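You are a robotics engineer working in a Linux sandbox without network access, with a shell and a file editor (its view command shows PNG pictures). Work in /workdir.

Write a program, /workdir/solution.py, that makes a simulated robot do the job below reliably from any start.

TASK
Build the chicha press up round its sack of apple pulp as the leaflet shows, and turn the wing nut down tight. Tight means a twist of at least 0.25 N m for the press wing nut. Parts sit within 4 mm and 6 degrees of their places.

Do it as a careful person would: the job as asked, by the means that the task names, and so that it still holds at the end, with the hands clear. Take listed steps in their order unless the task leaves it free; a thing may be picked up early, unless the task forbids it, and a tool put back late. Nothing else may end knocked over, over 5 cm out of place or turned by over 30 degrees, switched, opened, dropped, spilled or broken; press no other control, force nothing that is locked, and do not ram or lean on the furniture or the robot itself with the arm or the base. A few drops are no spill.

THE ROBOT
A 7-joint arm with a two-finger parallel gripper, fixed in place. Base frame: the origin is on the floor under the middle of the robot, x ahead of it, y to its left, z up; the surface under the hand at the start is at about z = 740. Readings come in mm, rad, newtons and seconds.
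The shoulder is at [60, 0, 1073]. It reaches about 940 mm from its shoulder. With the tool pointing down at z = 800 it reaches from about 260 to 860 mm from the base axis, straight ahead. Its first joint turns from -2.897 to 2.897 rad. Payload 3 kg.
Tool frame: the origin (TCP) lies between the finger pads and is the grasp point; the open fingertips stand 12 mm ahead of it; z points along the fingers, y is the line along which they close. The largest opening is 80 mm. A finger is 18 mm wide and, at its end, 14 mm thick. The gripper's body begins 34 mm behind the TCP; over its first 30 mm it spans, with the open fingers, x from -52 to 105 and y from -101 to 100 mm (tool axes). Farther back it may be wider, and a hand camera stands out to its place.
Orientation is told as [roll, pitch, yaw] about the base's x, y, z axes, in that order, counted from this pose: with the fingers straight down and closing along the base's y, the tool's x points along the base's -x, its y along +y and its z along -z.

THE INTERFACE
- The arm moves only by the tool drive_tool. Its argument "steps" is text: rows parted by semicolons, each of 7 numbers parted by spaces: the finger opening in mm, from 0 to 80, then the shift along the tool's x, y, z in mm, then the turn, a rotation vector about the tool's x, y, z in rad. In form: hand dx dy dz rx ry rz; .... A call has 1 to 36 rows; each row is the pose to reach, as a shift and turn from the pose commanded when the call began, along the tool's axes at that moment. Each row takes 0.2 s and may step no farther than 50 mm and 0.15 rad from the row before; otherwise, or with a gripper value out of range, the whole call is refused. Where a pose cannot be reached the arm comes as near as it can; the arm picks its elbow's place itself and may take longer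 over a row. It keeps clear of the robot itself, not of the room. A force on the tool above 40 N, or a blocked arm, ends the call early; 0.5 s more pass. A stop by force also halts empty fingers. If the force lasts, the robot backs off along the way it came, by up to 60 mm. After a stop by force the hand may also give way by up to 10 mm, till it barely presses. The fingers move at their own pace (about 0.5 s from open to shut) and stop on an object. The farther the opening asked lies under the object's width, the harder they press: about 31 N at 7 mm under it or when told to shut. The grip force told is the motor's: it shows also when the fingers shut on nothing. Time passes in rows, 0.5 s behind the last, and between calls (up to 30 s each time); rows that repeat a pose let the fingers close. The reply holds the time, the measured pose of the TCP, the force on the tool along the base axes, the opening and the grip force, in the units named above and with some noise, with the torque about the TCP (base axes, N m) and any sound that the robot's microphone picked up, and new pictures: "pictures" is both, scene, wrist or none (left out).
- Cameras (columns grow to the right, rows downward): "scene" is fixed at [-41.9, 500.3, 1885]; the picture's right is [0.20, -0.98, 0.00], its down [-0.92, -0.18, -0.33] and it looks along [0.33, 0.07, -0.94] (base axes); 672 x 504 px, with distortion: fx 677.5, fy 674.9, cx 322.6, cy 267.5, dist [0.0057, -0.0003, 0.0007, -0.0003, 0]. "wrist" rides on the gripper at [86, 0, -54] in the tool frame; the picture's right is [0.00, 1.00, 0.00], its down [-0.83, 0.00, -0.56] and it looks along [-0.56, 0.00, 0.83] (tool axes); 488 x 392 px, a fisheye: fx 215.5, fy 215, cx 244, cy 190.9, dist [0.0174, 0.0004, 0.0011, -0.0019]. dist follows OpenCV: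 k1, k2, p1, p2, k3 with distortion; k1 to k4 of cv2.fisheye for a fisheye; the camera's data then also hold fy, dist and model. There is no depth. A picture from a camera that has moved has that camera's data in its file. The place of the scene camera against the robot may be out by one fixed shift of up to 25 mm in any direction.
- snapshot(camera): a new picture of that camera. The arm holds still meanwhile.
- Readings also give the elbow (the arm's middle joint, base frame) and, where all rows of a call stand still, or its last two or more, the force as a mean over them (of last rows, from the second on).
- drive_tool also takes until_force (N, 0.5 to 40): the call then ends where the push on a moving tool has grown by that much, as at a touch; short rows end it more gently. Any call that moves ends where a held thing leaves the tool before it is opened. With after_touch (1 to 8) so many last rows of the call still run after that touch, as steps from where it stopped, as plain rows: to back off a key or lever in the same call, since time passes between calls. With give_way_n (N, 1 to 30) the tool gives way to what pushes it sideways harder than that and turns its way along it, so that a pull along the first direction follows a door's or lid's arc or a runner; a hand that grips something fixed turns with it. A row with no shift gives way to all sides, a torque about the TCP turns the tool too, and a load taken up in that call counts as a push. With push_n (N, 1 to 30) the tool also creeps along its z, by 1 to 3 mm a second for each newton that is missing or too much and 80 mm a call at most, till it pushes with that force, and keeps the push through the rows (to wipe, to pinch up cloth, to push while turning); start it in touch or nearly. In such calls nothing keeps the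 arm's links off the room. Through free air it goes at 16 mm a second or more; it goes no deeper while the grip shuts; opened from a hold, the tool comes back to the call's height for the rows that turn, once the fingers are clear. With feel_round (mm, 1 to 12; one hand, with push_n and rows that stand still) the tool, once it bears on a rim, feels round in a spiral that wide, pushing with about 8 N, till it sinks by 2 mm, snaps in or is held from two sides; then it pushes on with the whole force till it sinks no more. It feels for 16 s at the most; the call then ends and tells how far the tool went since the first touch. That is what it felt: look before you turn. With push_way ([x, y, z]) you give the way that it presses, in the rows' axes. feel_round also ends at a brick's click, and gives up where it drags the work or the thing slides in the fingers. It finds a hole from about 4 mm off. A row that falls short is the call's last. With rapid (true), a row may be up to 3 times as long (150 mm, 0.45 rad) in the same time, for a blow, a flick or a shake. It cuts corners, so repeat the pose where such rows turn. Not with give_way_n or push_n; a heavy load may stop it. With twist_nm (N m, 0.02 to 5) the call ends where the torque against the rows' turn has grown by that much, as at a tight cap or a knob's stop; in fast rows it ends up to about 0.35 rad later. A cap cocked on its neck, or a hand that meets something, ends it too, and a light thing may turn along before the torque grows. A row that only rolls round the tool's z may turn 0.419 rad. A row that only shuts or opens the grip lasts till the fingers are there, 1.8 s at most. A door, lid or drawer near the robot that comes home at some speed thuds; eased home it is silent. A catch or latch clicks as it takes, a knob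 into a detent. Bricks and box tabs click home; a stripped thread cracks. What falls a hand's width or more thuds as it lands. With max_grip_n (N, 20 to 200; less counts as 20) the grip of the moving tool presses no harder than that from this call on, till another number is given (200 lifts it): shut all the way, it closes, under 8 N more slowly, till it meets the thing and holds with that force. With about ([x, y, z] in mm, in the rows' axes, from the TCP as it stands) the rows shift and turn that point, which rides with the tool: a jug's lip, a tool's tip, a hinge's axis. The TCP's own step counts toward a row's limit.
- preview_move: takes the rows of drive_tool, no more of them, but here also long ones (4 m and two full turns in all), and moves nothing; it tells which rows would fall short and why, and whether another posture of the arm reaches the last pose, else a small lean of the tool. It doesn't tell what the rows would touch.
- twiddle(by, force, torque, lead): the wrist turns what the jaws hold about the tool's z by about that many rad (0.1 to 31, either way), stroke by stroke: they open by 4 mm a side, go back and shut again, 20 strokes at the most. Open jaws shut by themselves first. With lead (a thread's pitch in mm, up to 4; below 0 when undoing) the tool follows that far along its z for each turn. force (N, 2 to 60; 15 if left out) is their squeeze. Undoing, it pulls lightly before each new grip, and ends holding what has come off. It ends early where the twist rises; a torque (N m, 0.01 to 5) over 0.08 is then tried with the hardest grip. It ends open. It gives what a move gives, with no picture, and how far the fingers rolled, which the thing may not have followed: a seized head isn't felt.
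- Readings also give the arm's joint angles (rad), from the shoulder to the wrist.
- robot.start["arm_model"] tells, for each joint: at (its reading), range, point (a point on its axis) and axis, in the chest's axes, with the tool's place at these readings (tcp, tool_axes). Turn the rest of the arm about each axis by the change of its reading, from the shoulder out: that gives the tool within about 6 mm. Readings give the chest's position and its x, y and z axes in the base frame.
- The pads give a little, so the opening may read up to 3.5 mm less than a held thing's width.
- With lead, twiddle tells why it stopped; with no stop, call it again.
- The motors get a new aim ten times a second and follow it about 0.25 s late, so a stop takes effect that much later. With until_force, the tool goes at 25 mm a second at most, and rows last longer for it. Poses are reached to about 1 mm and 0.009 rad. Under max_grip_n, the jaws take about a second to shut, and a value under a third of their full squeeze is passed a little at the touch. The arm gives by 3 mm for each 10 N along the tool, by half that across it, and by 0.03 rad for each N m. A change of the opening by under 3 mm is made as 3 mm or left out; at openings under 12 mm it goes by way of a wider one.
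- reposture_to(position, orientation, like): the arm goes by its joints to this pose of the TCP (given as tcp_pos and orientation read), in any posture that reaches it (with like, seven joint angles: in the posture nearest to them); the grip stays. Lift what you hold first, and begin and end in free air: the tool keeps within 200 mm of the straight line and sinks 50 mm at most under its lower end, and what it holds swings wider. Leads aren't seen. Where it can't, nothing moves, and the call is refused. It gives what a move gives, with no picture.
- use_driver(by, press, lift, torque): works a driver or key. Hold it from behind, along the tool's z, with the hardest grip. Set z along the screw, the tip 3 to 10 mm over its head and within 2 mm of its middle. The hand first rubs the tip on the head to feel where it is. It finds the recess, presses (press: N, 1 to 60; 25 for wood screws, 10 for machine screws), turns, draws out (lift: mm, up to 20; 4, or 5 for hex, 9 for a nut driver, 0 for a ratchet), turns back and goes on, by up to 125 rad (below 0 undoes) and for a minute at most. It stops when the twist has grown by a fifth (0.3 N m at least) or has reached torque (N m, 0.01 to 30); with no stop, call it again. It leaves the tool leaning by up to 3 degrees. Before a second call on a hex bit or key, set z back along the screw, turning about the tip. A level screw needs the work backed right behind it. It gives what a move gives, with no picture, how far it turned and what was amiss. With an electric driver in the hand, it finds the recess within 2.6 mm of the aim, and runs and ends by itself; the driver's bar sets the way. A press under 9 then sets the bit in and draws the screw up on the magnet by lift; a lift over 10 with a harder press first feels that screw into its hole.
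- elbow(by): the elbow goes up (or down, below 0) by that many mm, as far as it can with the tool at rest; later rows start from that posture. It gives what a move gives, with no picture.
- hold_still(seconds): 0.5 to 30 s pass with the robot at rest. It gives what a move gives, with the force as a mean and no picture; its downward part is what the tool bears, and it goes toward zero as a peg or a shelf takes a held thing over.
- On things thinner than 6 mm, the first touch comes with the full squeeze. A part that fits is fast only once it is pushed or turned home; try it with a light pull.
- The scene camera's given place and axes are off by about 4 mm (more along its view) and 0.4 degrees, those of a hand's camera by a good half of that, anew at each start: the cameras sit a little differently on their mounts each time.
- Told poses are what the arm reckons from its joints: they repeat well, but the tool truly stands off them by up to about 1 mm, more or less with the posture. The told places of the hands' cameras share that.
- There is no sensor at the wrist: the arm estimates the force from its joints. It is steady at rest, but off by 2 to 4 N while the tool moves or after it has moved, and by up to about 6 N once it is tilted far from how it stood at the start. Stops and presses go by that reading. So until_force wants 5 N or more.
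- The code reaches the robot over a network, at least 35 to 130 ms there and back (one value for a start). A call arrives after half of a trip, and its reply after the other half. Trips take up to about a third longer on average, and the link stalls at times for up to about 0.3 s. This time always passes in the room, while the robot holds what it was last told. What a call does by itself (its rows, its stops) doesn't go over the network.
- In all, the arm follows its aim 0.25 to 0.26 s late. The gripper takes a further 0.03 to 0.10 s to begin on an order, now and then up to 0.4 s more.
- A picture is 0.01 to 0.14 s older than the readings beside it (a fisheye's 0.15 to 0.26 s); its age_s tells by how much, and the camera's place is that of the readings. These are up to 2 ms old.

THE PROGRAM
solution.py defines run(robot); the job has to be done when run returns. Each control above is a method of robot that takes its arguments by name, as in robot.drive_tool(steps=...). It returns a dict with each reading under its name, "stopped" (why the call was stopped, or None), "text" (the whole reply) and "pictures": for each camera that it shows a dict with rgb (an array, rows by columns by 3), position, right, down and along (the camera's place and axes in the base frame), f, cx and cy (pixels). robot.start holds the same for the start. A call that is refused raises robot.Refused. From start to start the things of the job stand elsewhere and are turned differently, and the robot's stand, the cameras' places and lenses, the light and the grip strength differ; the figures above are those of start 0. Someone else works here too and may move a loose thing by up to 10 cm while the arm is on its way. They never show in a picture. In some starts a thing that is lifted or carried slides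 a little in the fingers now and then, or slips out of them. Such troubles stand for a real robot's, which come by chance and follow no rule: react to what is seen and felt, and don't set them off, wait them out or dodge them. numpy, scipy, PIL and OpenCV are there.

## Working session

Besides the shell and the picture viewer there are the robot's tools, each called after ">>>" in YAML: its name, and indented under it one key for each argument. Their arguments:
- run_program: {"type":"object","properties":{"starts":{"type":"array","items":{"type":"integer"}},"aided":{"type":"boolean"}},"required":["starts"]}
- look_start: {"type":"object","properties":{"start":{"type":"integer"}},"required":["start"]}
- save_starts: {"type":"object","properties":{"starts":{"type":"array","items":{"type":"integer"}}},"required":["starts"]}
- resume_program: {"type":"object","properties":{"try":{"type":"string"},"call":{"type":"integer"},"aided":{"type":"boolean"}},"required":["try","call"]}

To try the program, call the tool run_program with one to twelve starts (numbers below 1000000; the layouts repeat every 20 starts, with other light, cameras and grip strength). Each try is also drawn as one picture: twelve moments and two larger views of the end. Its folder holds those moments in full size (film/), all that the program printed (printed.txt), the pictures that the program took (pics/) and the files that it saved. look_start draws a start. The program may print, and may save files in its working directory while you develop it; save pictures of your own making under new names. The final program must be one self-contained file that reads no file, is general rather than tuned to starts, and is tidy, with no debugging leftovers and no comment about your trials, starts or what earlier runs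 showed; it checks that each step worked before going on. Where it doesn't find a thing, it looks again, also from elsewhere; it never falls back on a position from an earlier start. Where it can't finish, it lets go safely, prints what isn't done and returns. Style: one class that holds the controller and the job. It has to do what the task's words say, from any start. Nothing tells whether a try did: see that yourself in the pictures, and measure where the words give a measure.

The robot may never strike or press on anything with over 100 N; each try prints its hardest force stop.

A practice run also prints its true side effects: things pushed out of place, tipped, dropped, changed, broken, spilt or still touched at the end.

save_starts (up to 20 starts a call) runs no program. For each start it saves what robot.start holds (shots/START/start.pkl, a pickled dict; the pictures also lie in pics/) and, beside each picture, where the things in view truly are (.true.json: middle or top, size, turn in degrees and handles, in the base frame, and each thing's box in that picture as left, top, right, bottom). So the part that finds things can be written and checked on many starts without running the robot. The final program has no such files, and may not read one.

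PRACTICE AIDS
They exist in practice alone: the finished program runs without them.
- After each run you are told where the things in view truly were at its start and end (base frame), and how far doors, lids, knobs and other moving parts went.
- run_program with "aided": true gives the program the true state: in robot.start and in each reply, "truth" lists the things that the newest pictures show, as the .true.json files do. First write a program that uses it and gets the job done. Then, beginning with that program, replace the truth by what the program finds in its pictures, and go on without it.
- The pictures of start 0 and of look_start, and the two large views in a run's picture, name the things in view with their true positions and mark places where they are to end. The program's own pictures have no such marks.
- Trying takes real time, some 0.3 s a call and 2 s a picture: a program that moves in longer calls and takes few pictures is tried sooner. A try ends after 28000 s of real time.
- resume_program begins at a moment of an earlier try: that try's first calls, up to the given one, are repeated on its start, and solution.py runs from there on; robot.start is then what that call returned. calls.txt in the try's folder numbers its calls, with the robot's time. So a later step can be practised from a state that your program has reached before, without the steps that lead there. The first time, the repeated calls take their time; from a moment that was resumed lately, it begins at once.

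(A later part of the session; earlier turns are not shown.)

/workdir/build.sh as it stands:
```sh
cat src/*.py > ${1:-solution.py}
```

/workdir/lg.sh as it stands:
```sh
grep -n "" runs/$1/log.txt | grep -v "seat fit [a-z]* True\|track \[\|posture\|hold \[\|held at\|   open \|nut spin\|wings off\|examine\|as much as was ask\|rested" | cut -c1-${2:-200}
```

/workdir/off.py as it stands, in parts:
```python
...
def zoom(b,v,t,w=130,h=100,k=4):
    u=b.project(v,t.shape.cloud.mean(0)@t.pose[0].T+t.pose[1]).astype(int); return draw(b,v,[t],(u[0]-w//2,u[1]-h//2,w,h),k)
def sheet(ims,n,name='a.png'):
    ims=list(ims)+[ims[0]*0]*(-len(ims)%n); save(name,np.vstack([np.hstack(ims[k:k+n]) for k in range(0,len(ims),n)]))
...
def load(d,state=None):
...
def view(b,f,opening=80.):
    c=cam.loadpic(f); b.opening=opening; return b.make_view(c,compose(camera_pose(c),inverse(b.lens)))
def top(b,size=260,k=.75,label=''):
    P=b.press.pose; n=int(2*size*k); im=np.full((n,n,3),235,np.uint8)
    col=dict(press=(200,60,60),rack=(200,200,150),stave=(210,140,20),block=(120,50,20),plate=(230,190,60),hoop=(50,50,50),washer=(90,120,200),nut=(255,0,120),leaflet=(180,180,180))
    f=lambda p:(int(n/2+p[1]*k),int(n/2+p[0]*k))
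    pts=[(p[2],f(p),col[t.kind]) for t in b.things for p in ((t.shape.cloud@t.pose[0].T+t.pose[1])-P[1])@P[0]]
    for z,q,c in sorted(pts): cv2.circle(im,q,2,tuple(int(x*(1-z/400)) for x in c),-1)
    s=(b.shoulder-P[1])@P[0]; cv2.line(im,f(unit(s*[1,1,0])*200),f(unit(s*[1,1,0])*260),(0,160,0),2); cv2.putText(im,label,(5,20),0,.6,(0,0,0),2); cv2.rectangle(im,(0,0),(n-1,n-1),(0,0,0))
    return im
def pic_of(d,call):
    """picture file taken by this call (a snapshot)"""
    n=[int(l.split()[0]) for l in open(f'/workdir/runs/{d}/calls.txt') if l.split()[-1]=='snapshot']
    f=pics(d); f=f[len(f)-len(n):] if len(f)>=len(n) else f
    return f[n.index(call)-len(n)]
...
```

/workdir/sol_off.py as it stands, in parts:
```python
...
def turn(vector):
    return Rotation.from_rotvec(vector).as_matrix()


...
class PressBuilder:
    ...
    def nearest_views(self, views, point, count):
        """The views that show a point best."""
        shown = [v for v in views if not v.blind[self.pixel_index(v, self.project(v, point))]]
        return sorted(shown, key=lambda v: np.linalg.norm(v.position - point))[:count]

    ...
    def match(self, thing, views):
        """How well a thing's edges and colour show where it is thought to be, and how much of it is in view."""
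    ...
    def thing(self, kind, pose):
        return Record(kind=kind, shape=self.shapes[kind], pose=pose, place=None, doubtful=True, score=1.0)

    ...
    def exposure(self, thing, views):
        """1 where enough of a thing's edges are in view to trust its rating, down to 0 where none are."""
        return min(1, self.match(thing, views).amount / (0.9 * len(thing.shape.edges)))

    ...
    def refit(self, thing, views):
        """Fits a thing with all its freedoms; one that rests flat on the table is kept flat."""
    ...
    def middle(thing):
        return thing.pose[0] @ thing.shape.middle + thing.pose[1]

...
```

View /workdir/runs/031_start135/film.png

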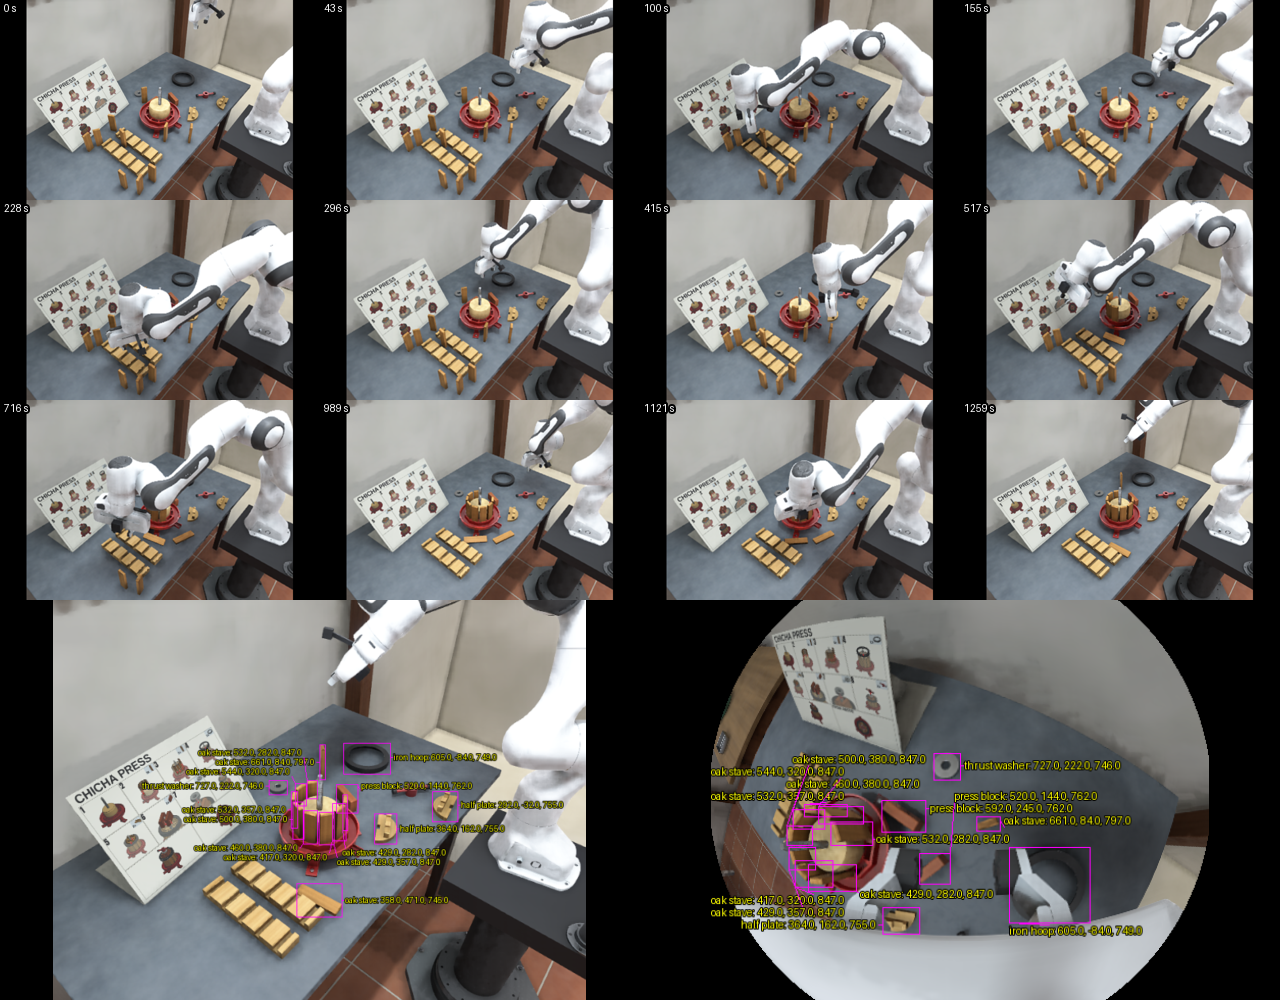

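```bash
cd /workdir && bash lg.sh 031_start120 175 | grep -v "  nut \|   put True\|centre .* 1 off\|survey press\|torque grew\|straight\|seated, calls\|heard\|!! pick\|!! put\|!! insert" | sed 's/array//g; s/  */ /g' | cut -c1-150 | head -170
```

```text
1:press [325.2 495.1 740. ] -134.8 mount [-1.7 3.2 -4.1] call 33
2: inspect [393.2 190.9 755.5] before: missing stave:1 washer:1 | low [('plate', 0.59, ([393., 191., 755.])), ('stave', 0.77, ([173., 428., 759.]))]
3: -> missing stave:1 washer:1 | low [('stave', 0.77, ([173., 428., 759.]))] call 42
4: UNKNOWN stave (([205., 477., 797.]), 'press frame', ([ 97.5, -72.5, 57. ]), -48.0, 0)
5: UNKNOWN washer (([188., 418., 746.]), 'press frame', ([151.4, -43. , 6. ]), 127.0, 0)
6: inspect [172.6 427.6 758.9] before: missing stave:1 washer:1 | low [('stave', 0.77, ([173., 428., 759.]))]
7: -> missing | low [('stave', 0.83, ([173., 428., 759.]))] call 54
8:scanned, missing | low [('stave', 0.83, ([173., 428., 759.]))] call 54 cpu 61
9:PICK stave [204.8 476.4 797.5] cost 0.3 w32 open 45 tilt 8/8 drop 0 call 54 t 134.5 cpu 62
21:PICK stave [433. 579.7 797.5] cost 5.6 w32 open 45 tilt 15/15 drop 13 call 77 t 183.9 cpu 68
32:PICK stave [402.5 653.7 797.5] cost 5.2 w32 open 45 tilt 8/8 drop 13 call 96 t 217.3 cpu 74
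35: call 106 drive_tool stopped in row 5: the held thing left the tool; the commanded pose is [] F [-0.3, -1.4, -0.7]
37:RECOVER held True 0.0 at [404.1 653.4 906.4] call 106
38: inspect [404.1 653.4 770. ] before: missing stave:1 | low [('stave', 0.83, ([173., 428., 759.]))]
41: -> missing | low [('stave', 0.83, ([173., 428., 759.]))] call 123
42:PICK stave [403.7 652.5 797.5] cost 5.2 w32 open 45 tilt 8/8 drop 13 call 123 t 262.6 cpu 81
54:PICK stave [368.9 690. 797.5] cost 5.1 w32 open 45 tilt 8/8 drop 13 call 144 t 303.2 cpu 87
60: call 157 drive_tool stopped in row 5: the held thing left the tool; the commanded pose is [] F [-0.5, 0.0, -0.9]
61: !! travel the arm did not get to its goal (stopped in row 5: the held thing left the tool; the commanded pose is now the measured one) | call 157
63:RECOVER held True 0.0 at [391.4 628.3 919.4] call 157
69: -> press: open 14 missing | low [('stave', 0.83, ([173., 428., 759.])), ('stave', 0.78, ([328., 613., 749.]))] call 168
70: UNKNOWN stave (([276., 763., 745.]), 'press frame', ([-155.4, -223.7, 5. ]), -134.0, 90)
71: inspect [391.4 628.3 770. ] before: missing | low [('stave', 0.83, ([173., 428., 759.])), ('stave', 0.78, ([328., 613., 749.]))]
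75: -> missing | low [('stave', 0.83, ([173., 428., 759.])), ('stave', 0.78, ([328., 613., 749.]))] call 183
76:PICK stave [167.1 356.3 797.5] cost 5.1 w32 open 45 tilt 8/8 drop 13 call 183 t 379.3 cpu 105
82: !! travel the arm did not get to its goal (stopped in row 29: the held thing left the tool; the commanded pose is now the measured one) | call 195
84:RECOVER held True 0.0 at [397. 583.8 955.1] call 195
92: -> press: open 14 missing | low [('stave', 0.83, ([173., 428., 759.])), ('stave', 0.78, ([328., 613., 749.]))] call 206
93: inspect [397. 583.8 770. ] before: missing | low [('stave', 0.83, ([173., 428., 759.])), ('stave', 0.78, ([328., 613., 749.]))]
96: -> missing | low [('stave', 0.83, ([173., 428., 759.])), ('stave', 0.78, ([328., 613., 749.]))] call 222
97:PICK stave [225.5 759.6 797.5] cost 5.1 w32 open 45 tilt 8/8 drop 13 call 222 t 463.5 cpu 117
108:PICK stave [272.1 800.8 797.5] cost 6.1 w32 open 45 tilt 22/22 drop 13 call 243 t 503.6 cpu 122
119:PICK stave [157. 839.1 797.5] cost 7.5 w11 open 24 tilt 45/45 drop 0 call 262 t 541.6 cpu 124
122: call 269 drive_tool stopped in row 4: the held thing left the tool; the commanded pose is [] F [-1.3, -0.3, -1.6]
124:RECOVER held True 0.0 at [153.1 832.7 904.5] call 269
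125: inspect [153.1 832.7 770. ] before: missing stave:1 | low [('stave', 0.83, ([173., 428., 759.])), ('stave', 0.78, ([328., 613., 749.]))]
126: -> missing | low [('stave', 0.83, ([173., 428., 759.])), ('stave', 0.78, ([328., 613., 749.])), ('stave', 0.75, ([158., 760., 773.]))] call 278
127:PICK stave [158.5 759.9 773. ] cost 16.3 w32 open 45 tilt 45/45 drop 12 call 278 t 574.7 cpu 134
133: !! travel the arm does not follow its path | call 298
135:RECOVER held True 31.0 at [163.8 643.6 906.4] call 298
136: set aside call 299
141: inspect [163.8 643.6 770. ] before: missing | low [('stave', 0.83, ([173., 428., 759.])), ('stave', 0.78, ([328., 613., 749.]))]
143: -> missing | low [('stave', 0.83, ([173., 428., 759.])), ('stave', 0.78, ([328., 613., 749.]))] call 316
147:PICK stave [525.2 355.1 797.5] cost 5.1 w32 open 45 tilt 8/8 drop 13 call 319 t 670.9 cpu 141
158:PICK stave [172.6 427.7 759.3] park cost 5.4 w32 open 45 tilt 45/45 drop 0 call 339 t 709.9 cpu 151
167:PICK stave [525.2 355.1 797.5] cost 5.1 w32 open 45 tilt 8/8 drop 13 call 357 t 750.6 cpu 157
178:SHOVE stave [328. 613.1 748.8] [-103.5 -37.3 0. ] tilt 27 cost 8.2 call 376 cpu 217
180: call 385 drive_tool stopped in row 4: the force on the tool passed its limit at 40 N (the [] F [-1.9, 1.0, 0.2]
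181: inspect [224.8 575.8 745.7] before: missing stave:1 | low []
182: call 386 drive_tool stopped in row 2: the force on the tool passed its limit at 40 N (the [] F [-2.4, -1.8, -2.4]
183: !! travel the arm did not get to its goal (stopped in row 2: the force on the tool passed its limit at 40 N (the readings are from after the stop
184: -> missing | low [] call 396
185:SHOVE stave [229.5 577.8 745.5] [-72. -83.2 0. ] tilt 21 cost 5.3 call 396 cpu 257
188: inspect [158.1 494.5 745.5] before: missing stave:1 | low []
189: -> missing | low [] call 414
190:SHOVE stave [211.9 558.2 745.5] [-56.8 -94.2 0. ] tilt 17 cost 3.8 call 414 cpu 295
193: inspect [154.2 463.1 745.5] before: missing stave:1 | low []
194: -> missing | low [] call 435
195:SHOVE stave [215. 564.3 745.5] [-56.8 -94.2 0. ] tilt 20 cost 5.6 call 435 cpu 339
199: inspect [155.8 468.3 745.5] before: missing stave:1 | low []
200: -> missing | low [] call 457
201:SHOVE stave [212.6 562.3 745.5] [-61.7 -91.1 0. ] tilt 15 cost 5.2 call 457 cpu 374
205: inspect [151.8 470.2 745.5] before: missing stave:1 | low []
206: -> missing | low [] call 480
207:SHOVE stave [204.5 557. 745.5] [-79.5 -76.1 0. ] tilt 32 cost 2.2 call 480 cpu 403
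210: inspect [123.6 478.7 745.5] before: missing stave:1 | low []
211: -> missing | low [] call 495
212:SHOVE stave [187.7 560.6 745.5] [-84.7 -70.2 0. ] tilt 18 cost 1.3 call 495 cpu 478
216: inspect [102.6 488.4 745.5] before: missing stave:1 | low []
217: -> missing | low [] call 514
218:SHOVE stave [185.3 557.5 745.5] [-92.7 -59.2 0. ] tilt 13 cost 7.6 call 514 cpu 503
223: inspect [ 90.9 496.7 745.5] before: missing stave:1 | low []
228: -> missing | low [] call 539
232:SHOVE stave [173.4 540. 745.5] [81.7 73.6 0. ] tilt 32 cost 0.3 call 545 cpu 523
234: inspect [254.3 614.1 745.5] before: missing stave:1 | low []
236: -> missing | low [] call 565
237:SHOVE stave [254.2 605.6 745.5] [78.5 77.1 0. ] tilt 27 cost 1.4 call 565 cpu 556
240: inspect [334.1 683.7 745.5] before: missing stave:1 | low []
243: -> missing | low [] call 586
244:SHOVE stave [261.5 611.8 745.5] [71.6 69.8 0. ] tilt 28 cost 4.6 call 586 cpu 589
248: inspect [333.9 682.4 745.5] before: missing stave:1 | low []
251: -> missing | low [] call 612
252:SHOVE stave [293.3 641.6 745.5] [43.4 41.4 0. ] tilt 17 cost 4.3 call 612 cpu 634
254: inspect [336.5 683.7 745.5] before: missing stave:1 | low []
256: -> missing | low [] call 632
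257:PICK stave [331.1 680.5 745.5] park cost 0.1 w32 open 45 tilt 0/0 drop 0 call 632 t 1611.5 cpu 639
261: call 643 drive_tool stopped in row 5: the held thing left the tool; the commanded pose is [] F [-0.3, -0.3, -1.2]
263:RECOVER held True 0.0 at [363.8 699.3 796.7] call 643
264: inspect [363.8 699.3 770. ] before: missing stave:1 | low []
267: -> missing | low [] call 658
268:PICK stave [333. 681.2 745.5] park cost 0.1 w32 open 45 tilt 0/0 drop 0 call 658 t 1658.5 cpu 644
279:PICK stave [525.2 355.1 745.5] cost 21.2 w32 open 45 tilt 45/45 drop 15 call 679 t 1696.5 cpu 646
292:SHOVE stave [504. 576.2 745.5] [ 45.1 -53.5 0. ] tilt 12 cost 3.0 call 700 cpu 667
294: inspect [549.5 522.7 745.5] before: missing stave:1 | low []
298: -> missing | low [] call 722
299:PICK stave [547.6 524.4 745.5] park cost 0.1 w32 open 45 tilt 0/0 drop 0 call 722 t 1788.3 cpu 672
309:PICK stave [525.2 355.1 745.5] park cost 11.7 w32 open 45 tilt 30/60 drop 0 call 739 t 1816.4 cpu 676
318:PICK stave [525.2 355.1 797.5] cost 5.1 w32 open 45 tilt 8/8 drop 13 call 756 t 1850.8 cpu 679
321: call 763 drive_tool stopped in row 5: the held thing left the tool; the commanded pose is [] F [-0.5, -1.8, -0.1]
323:RECOVER held True 0.0 at [524.5 355.6 906. ] call 763
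324: inspect [524.5 355.6 770. ] before: missing stave:1 | low []
325: -> missing | low [] call 773
326:PICK stave [568.8 407.3 745.5] park cost 11.5 w32 open 45 tilt 30/60 drop 0 call 773 t 1885.3 cpu 686
336:PICK stave [525.2 355.1 797.5] cost 5.1 w32 open 45 tilt 8/8 drop 13 call 792 t 1920.5 cpu 689
341: call 801 drive_tool stopped in row 5: the held thing left the tool; the commanded pose is [] F [2.1, -1.5, -1.2]
342: !! travel the arm did not get to its goal (stopped in row 5: the held thing left the tool; the commanded pose is now the measured one) | call 801
344:RECOVER held True 0.0 at [441. 382.7 931.3] call 801
355: -> press: open 9 missing | low [('stave', 0.83, ([458., 459., 747.]))] call 813
356: inspect [441. 382.7 770. ] before: missing | low [('stave', 0.83, ([458., 459., 747.]))]
357: -> missing | low [('stave', 0.83, ([458., 459., 747.]))] call 825
358:PICK stave [458.1 458.7 746.8] park cost 3.7 w32 open 45 tilt 2/0 drop 0 call 825 t 1983.0 cpu 700
361: way out [15. 0. 0.]
368:PICK stave [525.2 355.1 745.5] park cost 11.7 w32 open 45 tilt 30/60 drop 0 call 843 t 2010.2 cpu 704
377:PICK stave [525.2 355.1 797.5] cost 5.1 w32 open 45 tilt 8/8 drop 13 call 863 t 2048.2 cpu 709
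388:SHOVE stave [274.5 763.8 745.5] [ 35.9 -60.1 0. ] tilt 32 cost 2.6 call 881 cpu 725
390: inspect [310.6 701.3 745.5] before: missing stave:1 | low []
393: -> missing | low [] call 904
394:SHOVE stave [308.9 707. 745.5] [-28.8 8.2 0. ] tilt 8 cost 0.5 call 904 cpu 745
396: inspect [279.9 715.3 745.5] before: missing stave:1 | low []
397: -> missing | low [] call 919
401:PICK stave [300. 703.7 745.5] park cost 2.1 w32 open 45 tilt 0/0 drop 0 call 922 t 2189.9 cpu 749
411:PICK stave [525.2 355.1 745.5] cost 15.9 w32 open 45 tilt 45/45 drop 15 call 943 t 2225.6 cpu 751
421: seat fit stave False [ 0. -0.5 -3.4] [-0.6 -0.6 0.2] edges 0.73 
436: -> press: open 7 missing | low [] call 974
438:PICK hoop [692.9 358.6 749.5] cost 5.9 w18 open 31 tilt 40/40 drop 1 call 974 t 2277.7 cpu 757
452: -> press: open 6 missing | low [] call 1002
454:PICK plate [392.4 190.5 755.5] cost 4.4 w18 open 31 tilt 4/4 drop 0 call 1002 t 2332.8 cpu 765
474: -> press: open 5 missing | low [] call 1028
476:PICK plate [300.1 341.2 755.5] park cost 0.5 w14 open 27 tilt 0/0 drop 0 call 1028 t 2380.3 cpu 771
485:PICK plate [585.2 315.1 755.5] cost 4.4 w18 open 31 tilt 4/4 drop 0 call 1044 t 2409.8 cpu 774
488: call 1052 drive_tool stopped in row 4: the held thing left the tool; the commanded pose is [] F [-0.2, -1.3, -2.7]
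490:RECOVER held True 0.0 at [587.4 315.8 825.6] call 1052
491: inspect [587.4 315.8 770. ] before: missing plate:1 | low []
492: -> missing | low [] call 1061
493:PICK plate [575.3 312.1 755.5] cost 4.4 w18 open 31 tilt 4/4 drop 0 call 1061 t 2444.1 cpu 779
511: -> press: open 4 missing | low [] call 1089
513:PICK block [418.2 409.3 762.5] cost 0.9 w22 open 35 tilt 15/15 drop 0 call 1089 t 2497.1 cpu 783
516: way out [15. 0. 0.]
534: SHIFT block 1118
536: shifted 1126
542: centre block 2 off [0.4 0.1 0. ] 0.3 deg call 1136 true [('block', ([ 0.3, 0. , -0.5]), 135.0, 0)]
543: centre plate 2 off [0.9 0.4 0. ] -0.2 deg call 1136 true [('plate', ([-0.4, -0.6, -1.5]), 135.0, 0)]
544: centre hoop 2 off [ 0.4 -0.7 0. ] -0.2 deg call 1136 true [(' hoop', ([ 0.5, -0.4, -0.5]), 25.0, 0), ('block', ([-14.5, 15.6, 12.5]), 135.0, 0)]
545: centre plate 2 off [0.6 1.1 0. ] 0.4 deg call 1136 true [('plate', ([ 0.5, -0.1, -0.5]), -45.0, 0)]
546: -> press: open 3 missing | low [] call 1136
548:PICK block [545.1 473.9 762.5] cost 0.5 w22 open 35 tilt 0/0 drop 0 call 1136 t 2584.1 cpu 789
551: call 1146 drive_tool stopped in row 4: the held thing left the tool; the commanded pose is [] F [-0.3, -1.6, -2.6]
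553:RECOVER held True 0.0 at [580.5 484.6 836.9] call 1146
554: inspect [580.5 484.6 770. ] before: missing block:1 | low []
557: -> missing | low [] call 1162
558:PICK block [546. 473.3 762.5] cost 0.5 w22 open 35 tilt 0/0 drop 0 call 1162 t 2628.1 cpu 793
581: -> press: open 2 missing | low [] call 1195
583:PICK washer [188.1 417.7 746. ] cost 1.0 w56 open 69 tilt 10/10 drop 0 call 1195 t 2680.2 cpu 800
595:PICK nut [485.2 262.7 754. ] cost 0.0 w36 open 49 tilt 0/0 drop 0 call 1215 t 2721.1 cpu 802
615: -> press: open 0 missing | low [] call 1241
666:TIGHT 1353 3026.9
668: seat fit nut False [-0.2 -0.2 0.1] [-0.2 -0.3 -2.2] edges 0.48 true [('asher', ([ -0.2, -0.1, -21. ]), -139.0, 0)]
672:END 1364 3044.9 cpu 814
```

```bash
cd /workdir && sed -n '127,140p;178,257p' runs/031_start120/log.txt | sed 's/array//g; s/  */ /g; s/the force on the tool changed by as much as was aske/TOUCH/' | cut -c1-170 | grep -v "missing"; export OMP_NUM_THREADS=1 OPENBLAS_NUM_THREADS=1; cat > t55.py <<'EOF'
from off import *
d='031_start120'
ims=[]
for st in ('0376','0396','0414','0435','0457','0480','0495','0514','0545','0565','0586','0612'):
    b=load(d,st); ims.append(top(b,260,.8,st))
sheet(ims,4)
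EOF
python t55.py
```

```text
PICK stave [158.5 759.9 773. ] cost 16.3 w32 open 45 tilt 45/45 drop 12 call 278 t 574.7 cpu 134
 straight [ 0.2 0. -0.6 -0.2 -2.7 0.1 2.6] -> [ 0.3 0. -0.4 0.1 -0.5 0. 0.5] calls 7 secs 9.3 
 track [ 0.1 -1.3 -1.9] [-2.1 0.9 -0.1] rate 0.77 true [('stave', ([ 0.4, 2.4, -0.1]), 159.0, 90)]
 track [0. 0.3 0.5] [ 0.3 -0.1 -0. ] rate 0.77 true [('stave', ([ 0.4, 2. , -0.7]), 159.0, 90)]
 hold [0.5 0. 0. ] [-0.1 0.3 -0.1] rate 0.84 call 296 true [('stave', ([0.3, 0.9, 0.2]), 159.0, 90)]
 held at 31.0 joints [ 1.9 0.8 -0.3 1.9 0.4 -0.3 -3. ]
 !! travel the arm does not follow its path | call 298
 !! put the arm does not follow its path | call 298
RECOVER held True 31.0 at [163.8 643.6 906.4] call 298
 set aside call 299
 hold [ 0.4 -0. 2. ] [-0.1 -4.4 0.1] rate 0.77 call 302 true [('stave', ([1.2, 0.2, 0.9]), 69.0, 2)]
 call 305 drive_tool stopped in row 9: TOUCH [] F [0.2, -1.5, 1.0]
 open 37 at [532.9 352.8 857.3] F [0.2, -1.5, 1.0] call 305
 put True call 307 true [('stave', ([ 3.8, -0.1, -0.5]), 69.0, 0)]
SHOVE stave [328. 613.1 748.8] [-103.5 -37.3 0. ] tilt 27 cost 8.2 call 376 cpu 217
 track [ 0.3 -0. -3.1] [-1.5 -5.5 0. ] rate 0.87 true [('stave', ([ 0.7, 0.9, -0.7]), 109.0, 90)]
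 call 385 drive_tool stopped in row 4: the force on the tool passed its limit at 40 N (the [] F [-1.9, 1.0, 0.2]
 call 386 drive_tool stopped in row 2: the force on the tool passed its limit at 40 N (the [] F [-2.4, -1.8, -2.4]
 !! travel the arm did not get to its goal (stopped in row 2: the force on the tool passed its limit at 40 N (the readings are from after the stop); the commanded pose is
SHOVE stave [229.5 577.8 745.5] [-72. -83.2 0. ] tilt 21 cost 5.3 call 396 cpu 257
 track [ 0.5 -0.1 0. ] [-0. 0. -0.1] rate 0.81 true [('stave', ([-1. , -0.7, -0.5]), 109.0, 90)]
 call 401 drive_tool stopped in row 18: the force on the tool changed by as much as was ask [] F [-0.7, -2.8, 3.3]
SHOVE stave [211.9 558.2 745.5] [-56.8 -94.2 0. ] tilt 17 cost 3.8 call 414 cpu 295
 track [-0.9 -0.9 0. ] [-0. -0. 0.3] rate 0.85 true [('stave', ([ 0. , 0.7, -0.5]), 104.0, 90)]
 call 421 drive_tool stopped in row 11: the force on the tool changed by as much as was ask [] F [-1.2, 0.1, 2.9]
SHOVE stave [215. 564.3 745.5] [-56.8 -94.2 0. ] tilt 20 cost 5.6 call 435 cpu 339
 straight [ 0.5 0.1 -0.6 0. 0.3 -0. -0.2] -> [ 0. -0. -0. -0. -0. 0. 0.] calls 2 secs 2.4 
 track [-2.4 -1.8 0. ] [0. 0. 0.1] rate 0.79 true [('stave', ([ 1.4, 0.5, -0.5]), 104.0, 90)]
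 call 444 drive_tool stopped in row 9: TOUCH [] F [-0.3, -2.5, 2.0]
SHOVE stave [212.6 562.3 745.5] [-61.7 -91.1 0. ] tilt 15 cost 5.2 call 457 cpu 374
 straight [ 0.4 0. -0.5 0. 0.3 -0. -0.2] -> [-0. -0. 0.1 0. 0.1 -0. -0. ] calls 2 secs 2.4 
 track [ 0.9 -1.1 0. ] [-0. 0. 0.2] rate 0.79 true [('stave', ([-1.6, 0.8, -0.5]), 101.0, 90)]
 call 466 drive_tool stopped in row 10: the force on the tool changed by as much as was ask [] F [-0.5, -2.5, -1.6]
SHOVE stave [204.5 557. 745.5] [-79.5 -76.1 0. ] tilt 32 cost 2.2 call 480 cpu 403
 track [-1.4 -2.2 0. ] [-0. -0. 0.1] rate 0.86 true [('stave', ([ 1. , 2.2, -0.5]), 104.0, 90)]
 call 485 drive_tool stopped in row 20: the force on the tool changed by as much as was ask [] F [-2.6, -2.8, 1.7]
SHOVE stave [187.7 560.6 745.5] [-84.7 -70.2 0. ] tilt 18 cost 1.3 call 495 cpu 478
 straight [-0.3 0. 0.3 -0. -0.2 0.1 0.1] -> [-0.1 0. 0.1 -0. -0.2 0. 0.1] calls 1 secs 1.0 
 track [-0.4 -1.9 0. ] [0. 0. 0.2] rate 0.87 true [('stave', ([ 0.7, 1.4, -0.5]), 84.0, 90)]
 call 504 drive_tool stopped in row 6: TOUCH [] F [-1.7, 1.8, -1.4]
SHOVE stave [185.3 557.5 745.5] [-92.7 -59.2 0. ] tilt 13 cost 7.6 call 514 cpu 503
 straight [-0.8 0.2 0.9 -0. -0.6 0.2 -5.9] -> [-1. 0.8 1.5 -0.1 -1.2 0.6 -5.7] calls 7 secs 6.2 
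 (posture) [-0.9 0.7 1.4 -0.1 -1.1 0.6 0.5] 526
 track [-1.7 -1.7 0. ] [-0. -0. 0.4] rate 0.85 true [('stave', ([ 2.4, 1.2, -0.5]), 92.0, 90)]
 call 529 drive_tool stopped in row 12: the force on the tool changed by as much as was ask [] F [-1.0, -3.4, -0.6]
 (posture) [-1.4 1.1 1.5 -0.1 -1.4 0.8 0.8] 532
 (posture) [-1.4 1. 1.5 -0.1 -1.3 0.7 0.8] 534
 (posture) [-1.4 0.8 1.4 -0.1 -1.2 0.5 0.8] 536
 (posture) [-1.3 0.4 1.3 -0.1 -0.8 0.2 0.6] 538
 (posture) [-1.9 0.5 1.9 -0. -0.4 0.1 0.3] 540
 straight [-1.9 0.5 1.9 -0. -0.4 0.1 0.3] -> [-0.1 0. 0.1 -0. 0. 0. -0. ] calls 5 secs 7.0 
 rested [ 1.5 -0.1 0.1 2.3 0. 1. 1.5] 6
SHOVE stave [173.4 540. 745.5] [81.7 73.6 0. ] tilt 32 cost 0.3 call 545 cpu 523
 track [-0.8 0.4 0. ] [0. 0. 0.3] rate 0.89 true [('stave', ([ 1.4, -0.5, -0.5]), 117.0, 90)]
 straight [-0.4 0. 0.4 -0. -0.2 0. 0.1] -> [ 0. 0. -0. -0. 0. 0. -0.] calls 1 secs 1.5 
SHOVE stave [254.2 605.6 745.5] [78.5 77.1 0. ] tilt 27 cost 1.4 call 565 cpu 556
 track [1.4 1. 0. ] [-0. 0. -0.] rate 0.83 true [('stave', ([-1.6, -0.6, -0.5]), 119.0, 90)]
 call 569 drive_tool stopped in row 7: TOUCH [] F [-2.0, -2.0, -0.6]
 straight [ 0.2 0. -0.3 -0. 0.3 0. -0.1] -> [-0. 0. 0. -0. -0. 0. 0.] calls 1 secs 1.3 
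 straight [ 0.4 0.1 -0.5 -0. 0.4 0.1 -0.2] -> [-0. -0. 0. 0. -0. -0. 0.] calls 2 secs 2.3 
SHOVE stave [261.5 611.8 745.5] [71.6 69.8 0. ] tilt 28 cost 4.6 call 586 cpu 589
 (posture) [-0.6 0.1 0.7 -0. -0.3 0.2 0.2] 591
 track [0.8 0.8 0. ] [ 0. -0. 0.1] rate 0.85 true [('stave', ([-1.3, -0.5, -0.5]), 119.0, 90)]
 call 594 drive_tool stopped in row 15: the force on the tool changed by as much as was ask [] F [-0.5, -0.2, 2.9]
 straight [-0.4 0.1 0.6 -0. -0.5 0.1 0.3] -> [-0. -0. 0. -0. 0. 0. -0.] calls 2 secs 2.6 
 straight [ 0.4 0.1 -0.5 -0. 0.4 0.1 -0.2] -> [ 0. -0. -0. -0. 0. 0. -0.] calls 2 secs 2.4 
SHOVE stave [293.3 641.6 745.5] [43.4 41.4 0. ] tilt 17 cost 4.3 call 612 cpu 634
 track [-0.2 0.7 0. ] [-0. -0. 0.4] rate 0.80 true [('stave', ([-0.1, -0.3, -0.5]), 119.0, 90)]
 straight [-0.2 0. 0.3 -0. -0.3 0. 0.1] -> [ 0. 0. -0. -0. 0. 0. -0.] calls 1 secs 1.3 
PICK stave [331.1 680.5 745.5] park cost 0.1 w32 open 45 tilt 0/0 drop 0 call 632 t 1611.5 cpu 639
```

View /workdir/v/a.png

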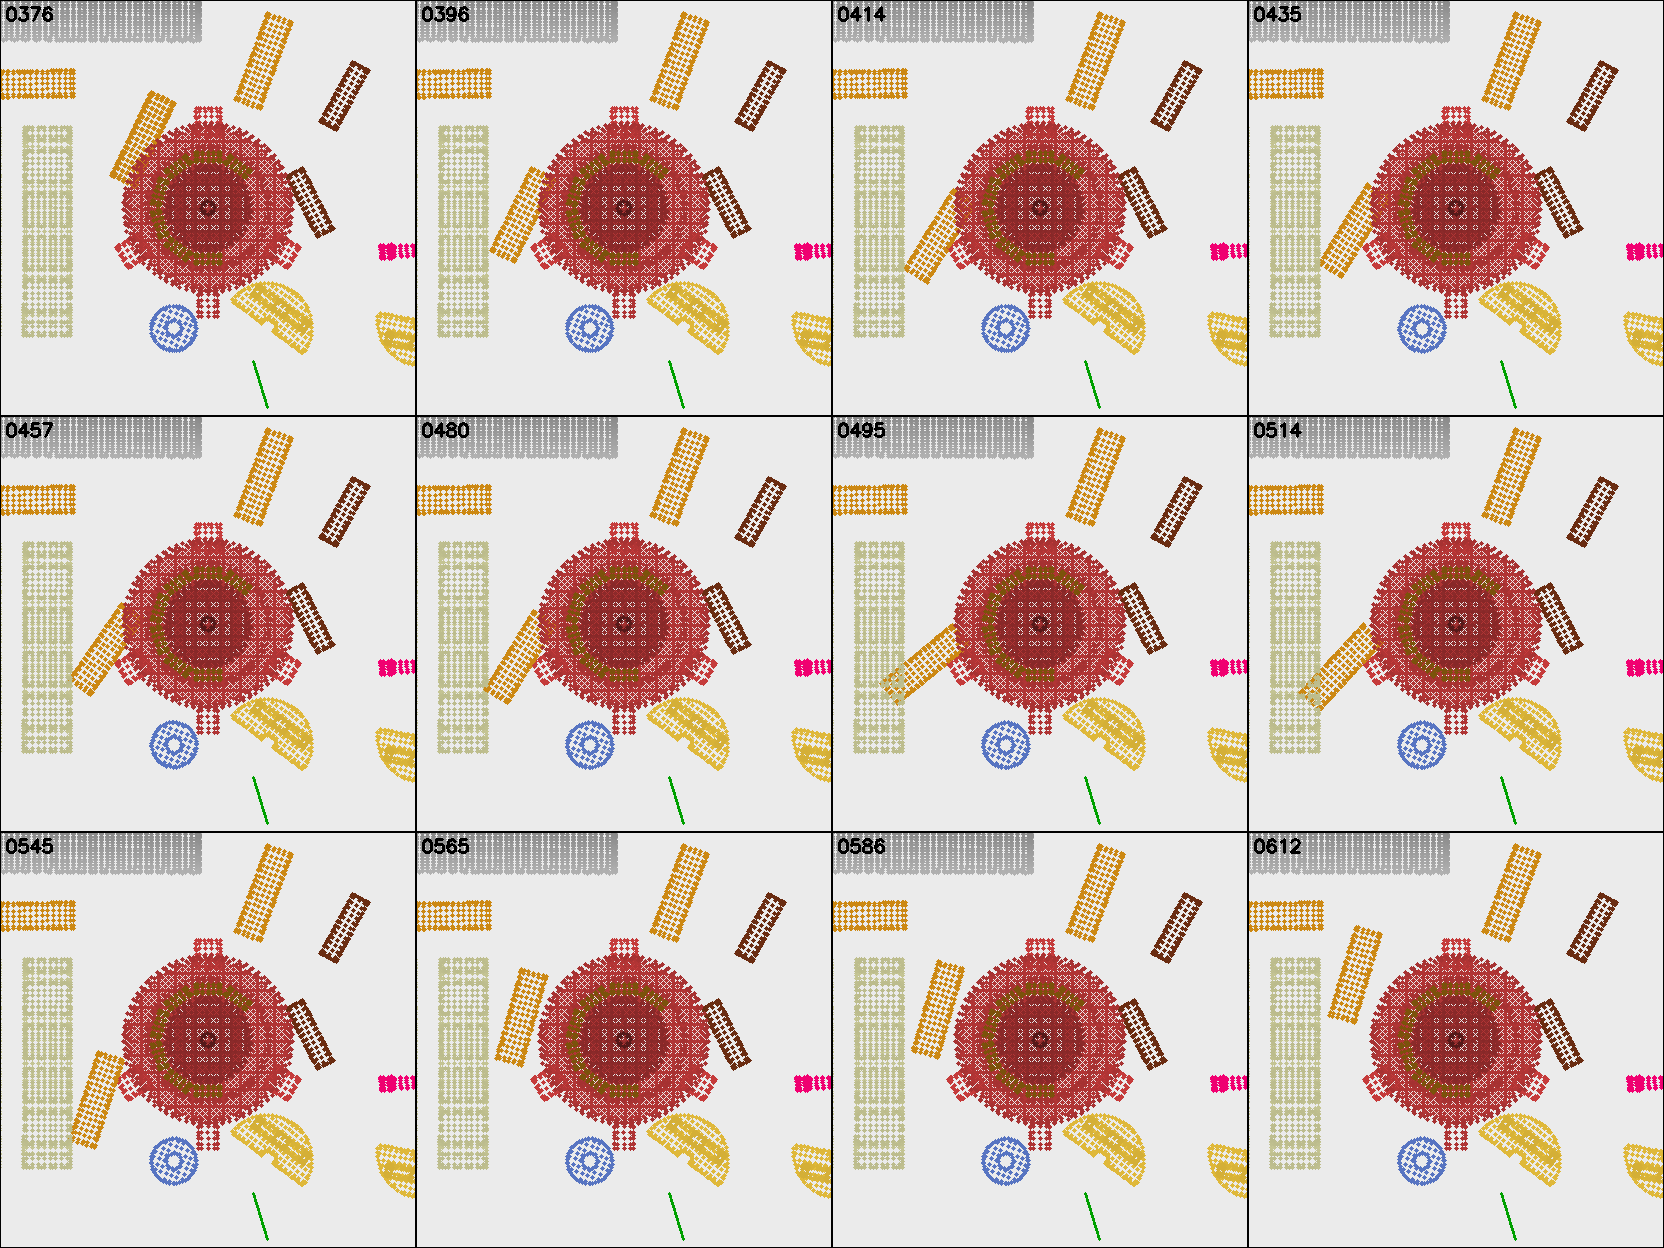

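```bash
cd /workdir && export OMP_NUM_THREADS=1 OPENBLAS_NUM_THREADS=1; grep -n snapshot runs/031_start135/calls.txt | head -45 | awk '{printf "%s ",$1}' | sed 's/[0-9]*://g'; echo; cat > t56.py <<'EOF'
from off import *
d='031_start135'
b=load(d,0)
snaps=[int(l.split()[0]) for l in open(f'runs/{d}/calls.txt') if l.split()[-1]=='snapshot']
def V(lo,hi): return [view(b,pic_of(d,c)) for c in snaps if lo<c<=hi]
b.things=[t for t in b.things if not (t.kind=='stave' and t.pose[1][1]<0)]
st=b.thing('stave',(turn(np.radians(110)*Z),np.array([375.,401,797.5])))
pl=b.thing('plate',(turn(np.radians(-79)*Z),np.array([292.,-32,740])-turn(np.radians(-79)*Z)@Y*28))
b.things+=[st,pl]
tour=V(0,33); a=V(42,50); c=V(58,66)
for t,vs in ((st,tour),(st,a),(pl,tour),(pl,c)):
    near=b.nearest_views(vs,b.middle(t),6); p=t.pose
    print(t.kind,[int(np.linalg.norm(v.position-b.middle(t))) for v in near],b.match(t,near),b.exposure(t,near)); b.refit(t,near); print('  refit',t.pose[1]-p[1],b.match(t,near)); t.pose=p
ims=[zoom(b,v,st,120,100,4) for v in b.nearest_views(tour,b.middle(st),4)]+[zoom(b,v,st,120,100,4) for v in a]+[zoom(b,v,pl,120,100,4) for v in c]
sheet(ims,4)
EOF
python t56.py
```

```text
2 4 6 8 10 12 14 17 19 21 23 25 27 29 31 33 36 38 40 42 44 46 48 50 52 54 56 58 60 62 64 66 75 77 79 84 86 88 90 92 94 96 98 100 107 
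stave [315, 325, 359, 361, 362, 364] namespace(edges=np.float64(0.7011856544570088), colour=np.float64(0.8013917074462911), amount=np.float64(204.2734250916537)) 1
  refit [0.65 0.21 0.  ] namespace(edges=np.float64(0.7023848468371403), colour=np.float64(0.8174773875245763), amount=np.float64(203.63841506829814))
stave [363] namespace(edges=np.float64(0.5962333773390516), colour=np.float64(0.8354080574556229), amount=np.float64(53.76054775046575)) 0.5743648263938648
  refit [ 2.46 -2.91  0.  ] namespace(edges=np.float64(0.6400283312230954), colour=np.float64(0.8643668978834137), amount=np.float64(52.32486256112882))
plate [379, 405, 502, 572, 590, 633] namespace(edges=np.float64(0.5497112947098389), colour=np.float64(0.996432147013044), amount=np.float64(611.5755645679528)) 1
  refit [0.56 0.27 0.  ] namespace(edges=np.float64(0.5593005235457496), colour=np.float64(0.9944820138204784), amount=np.float64(610.1374698356553))
plate [257, 267, 309] namespace(edges=np.float64(0.6214865827589603), colour=np.float64(0.9946215053605392), amount=np.float64(341.1480582982135)) 1
  refit [-0.8   0.25  0.  ] namespace(edges=np.float64(0.6240672272091699), colour=np.float64(0.9999999907123165), amount=np.float64(341.15007266634404))
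```

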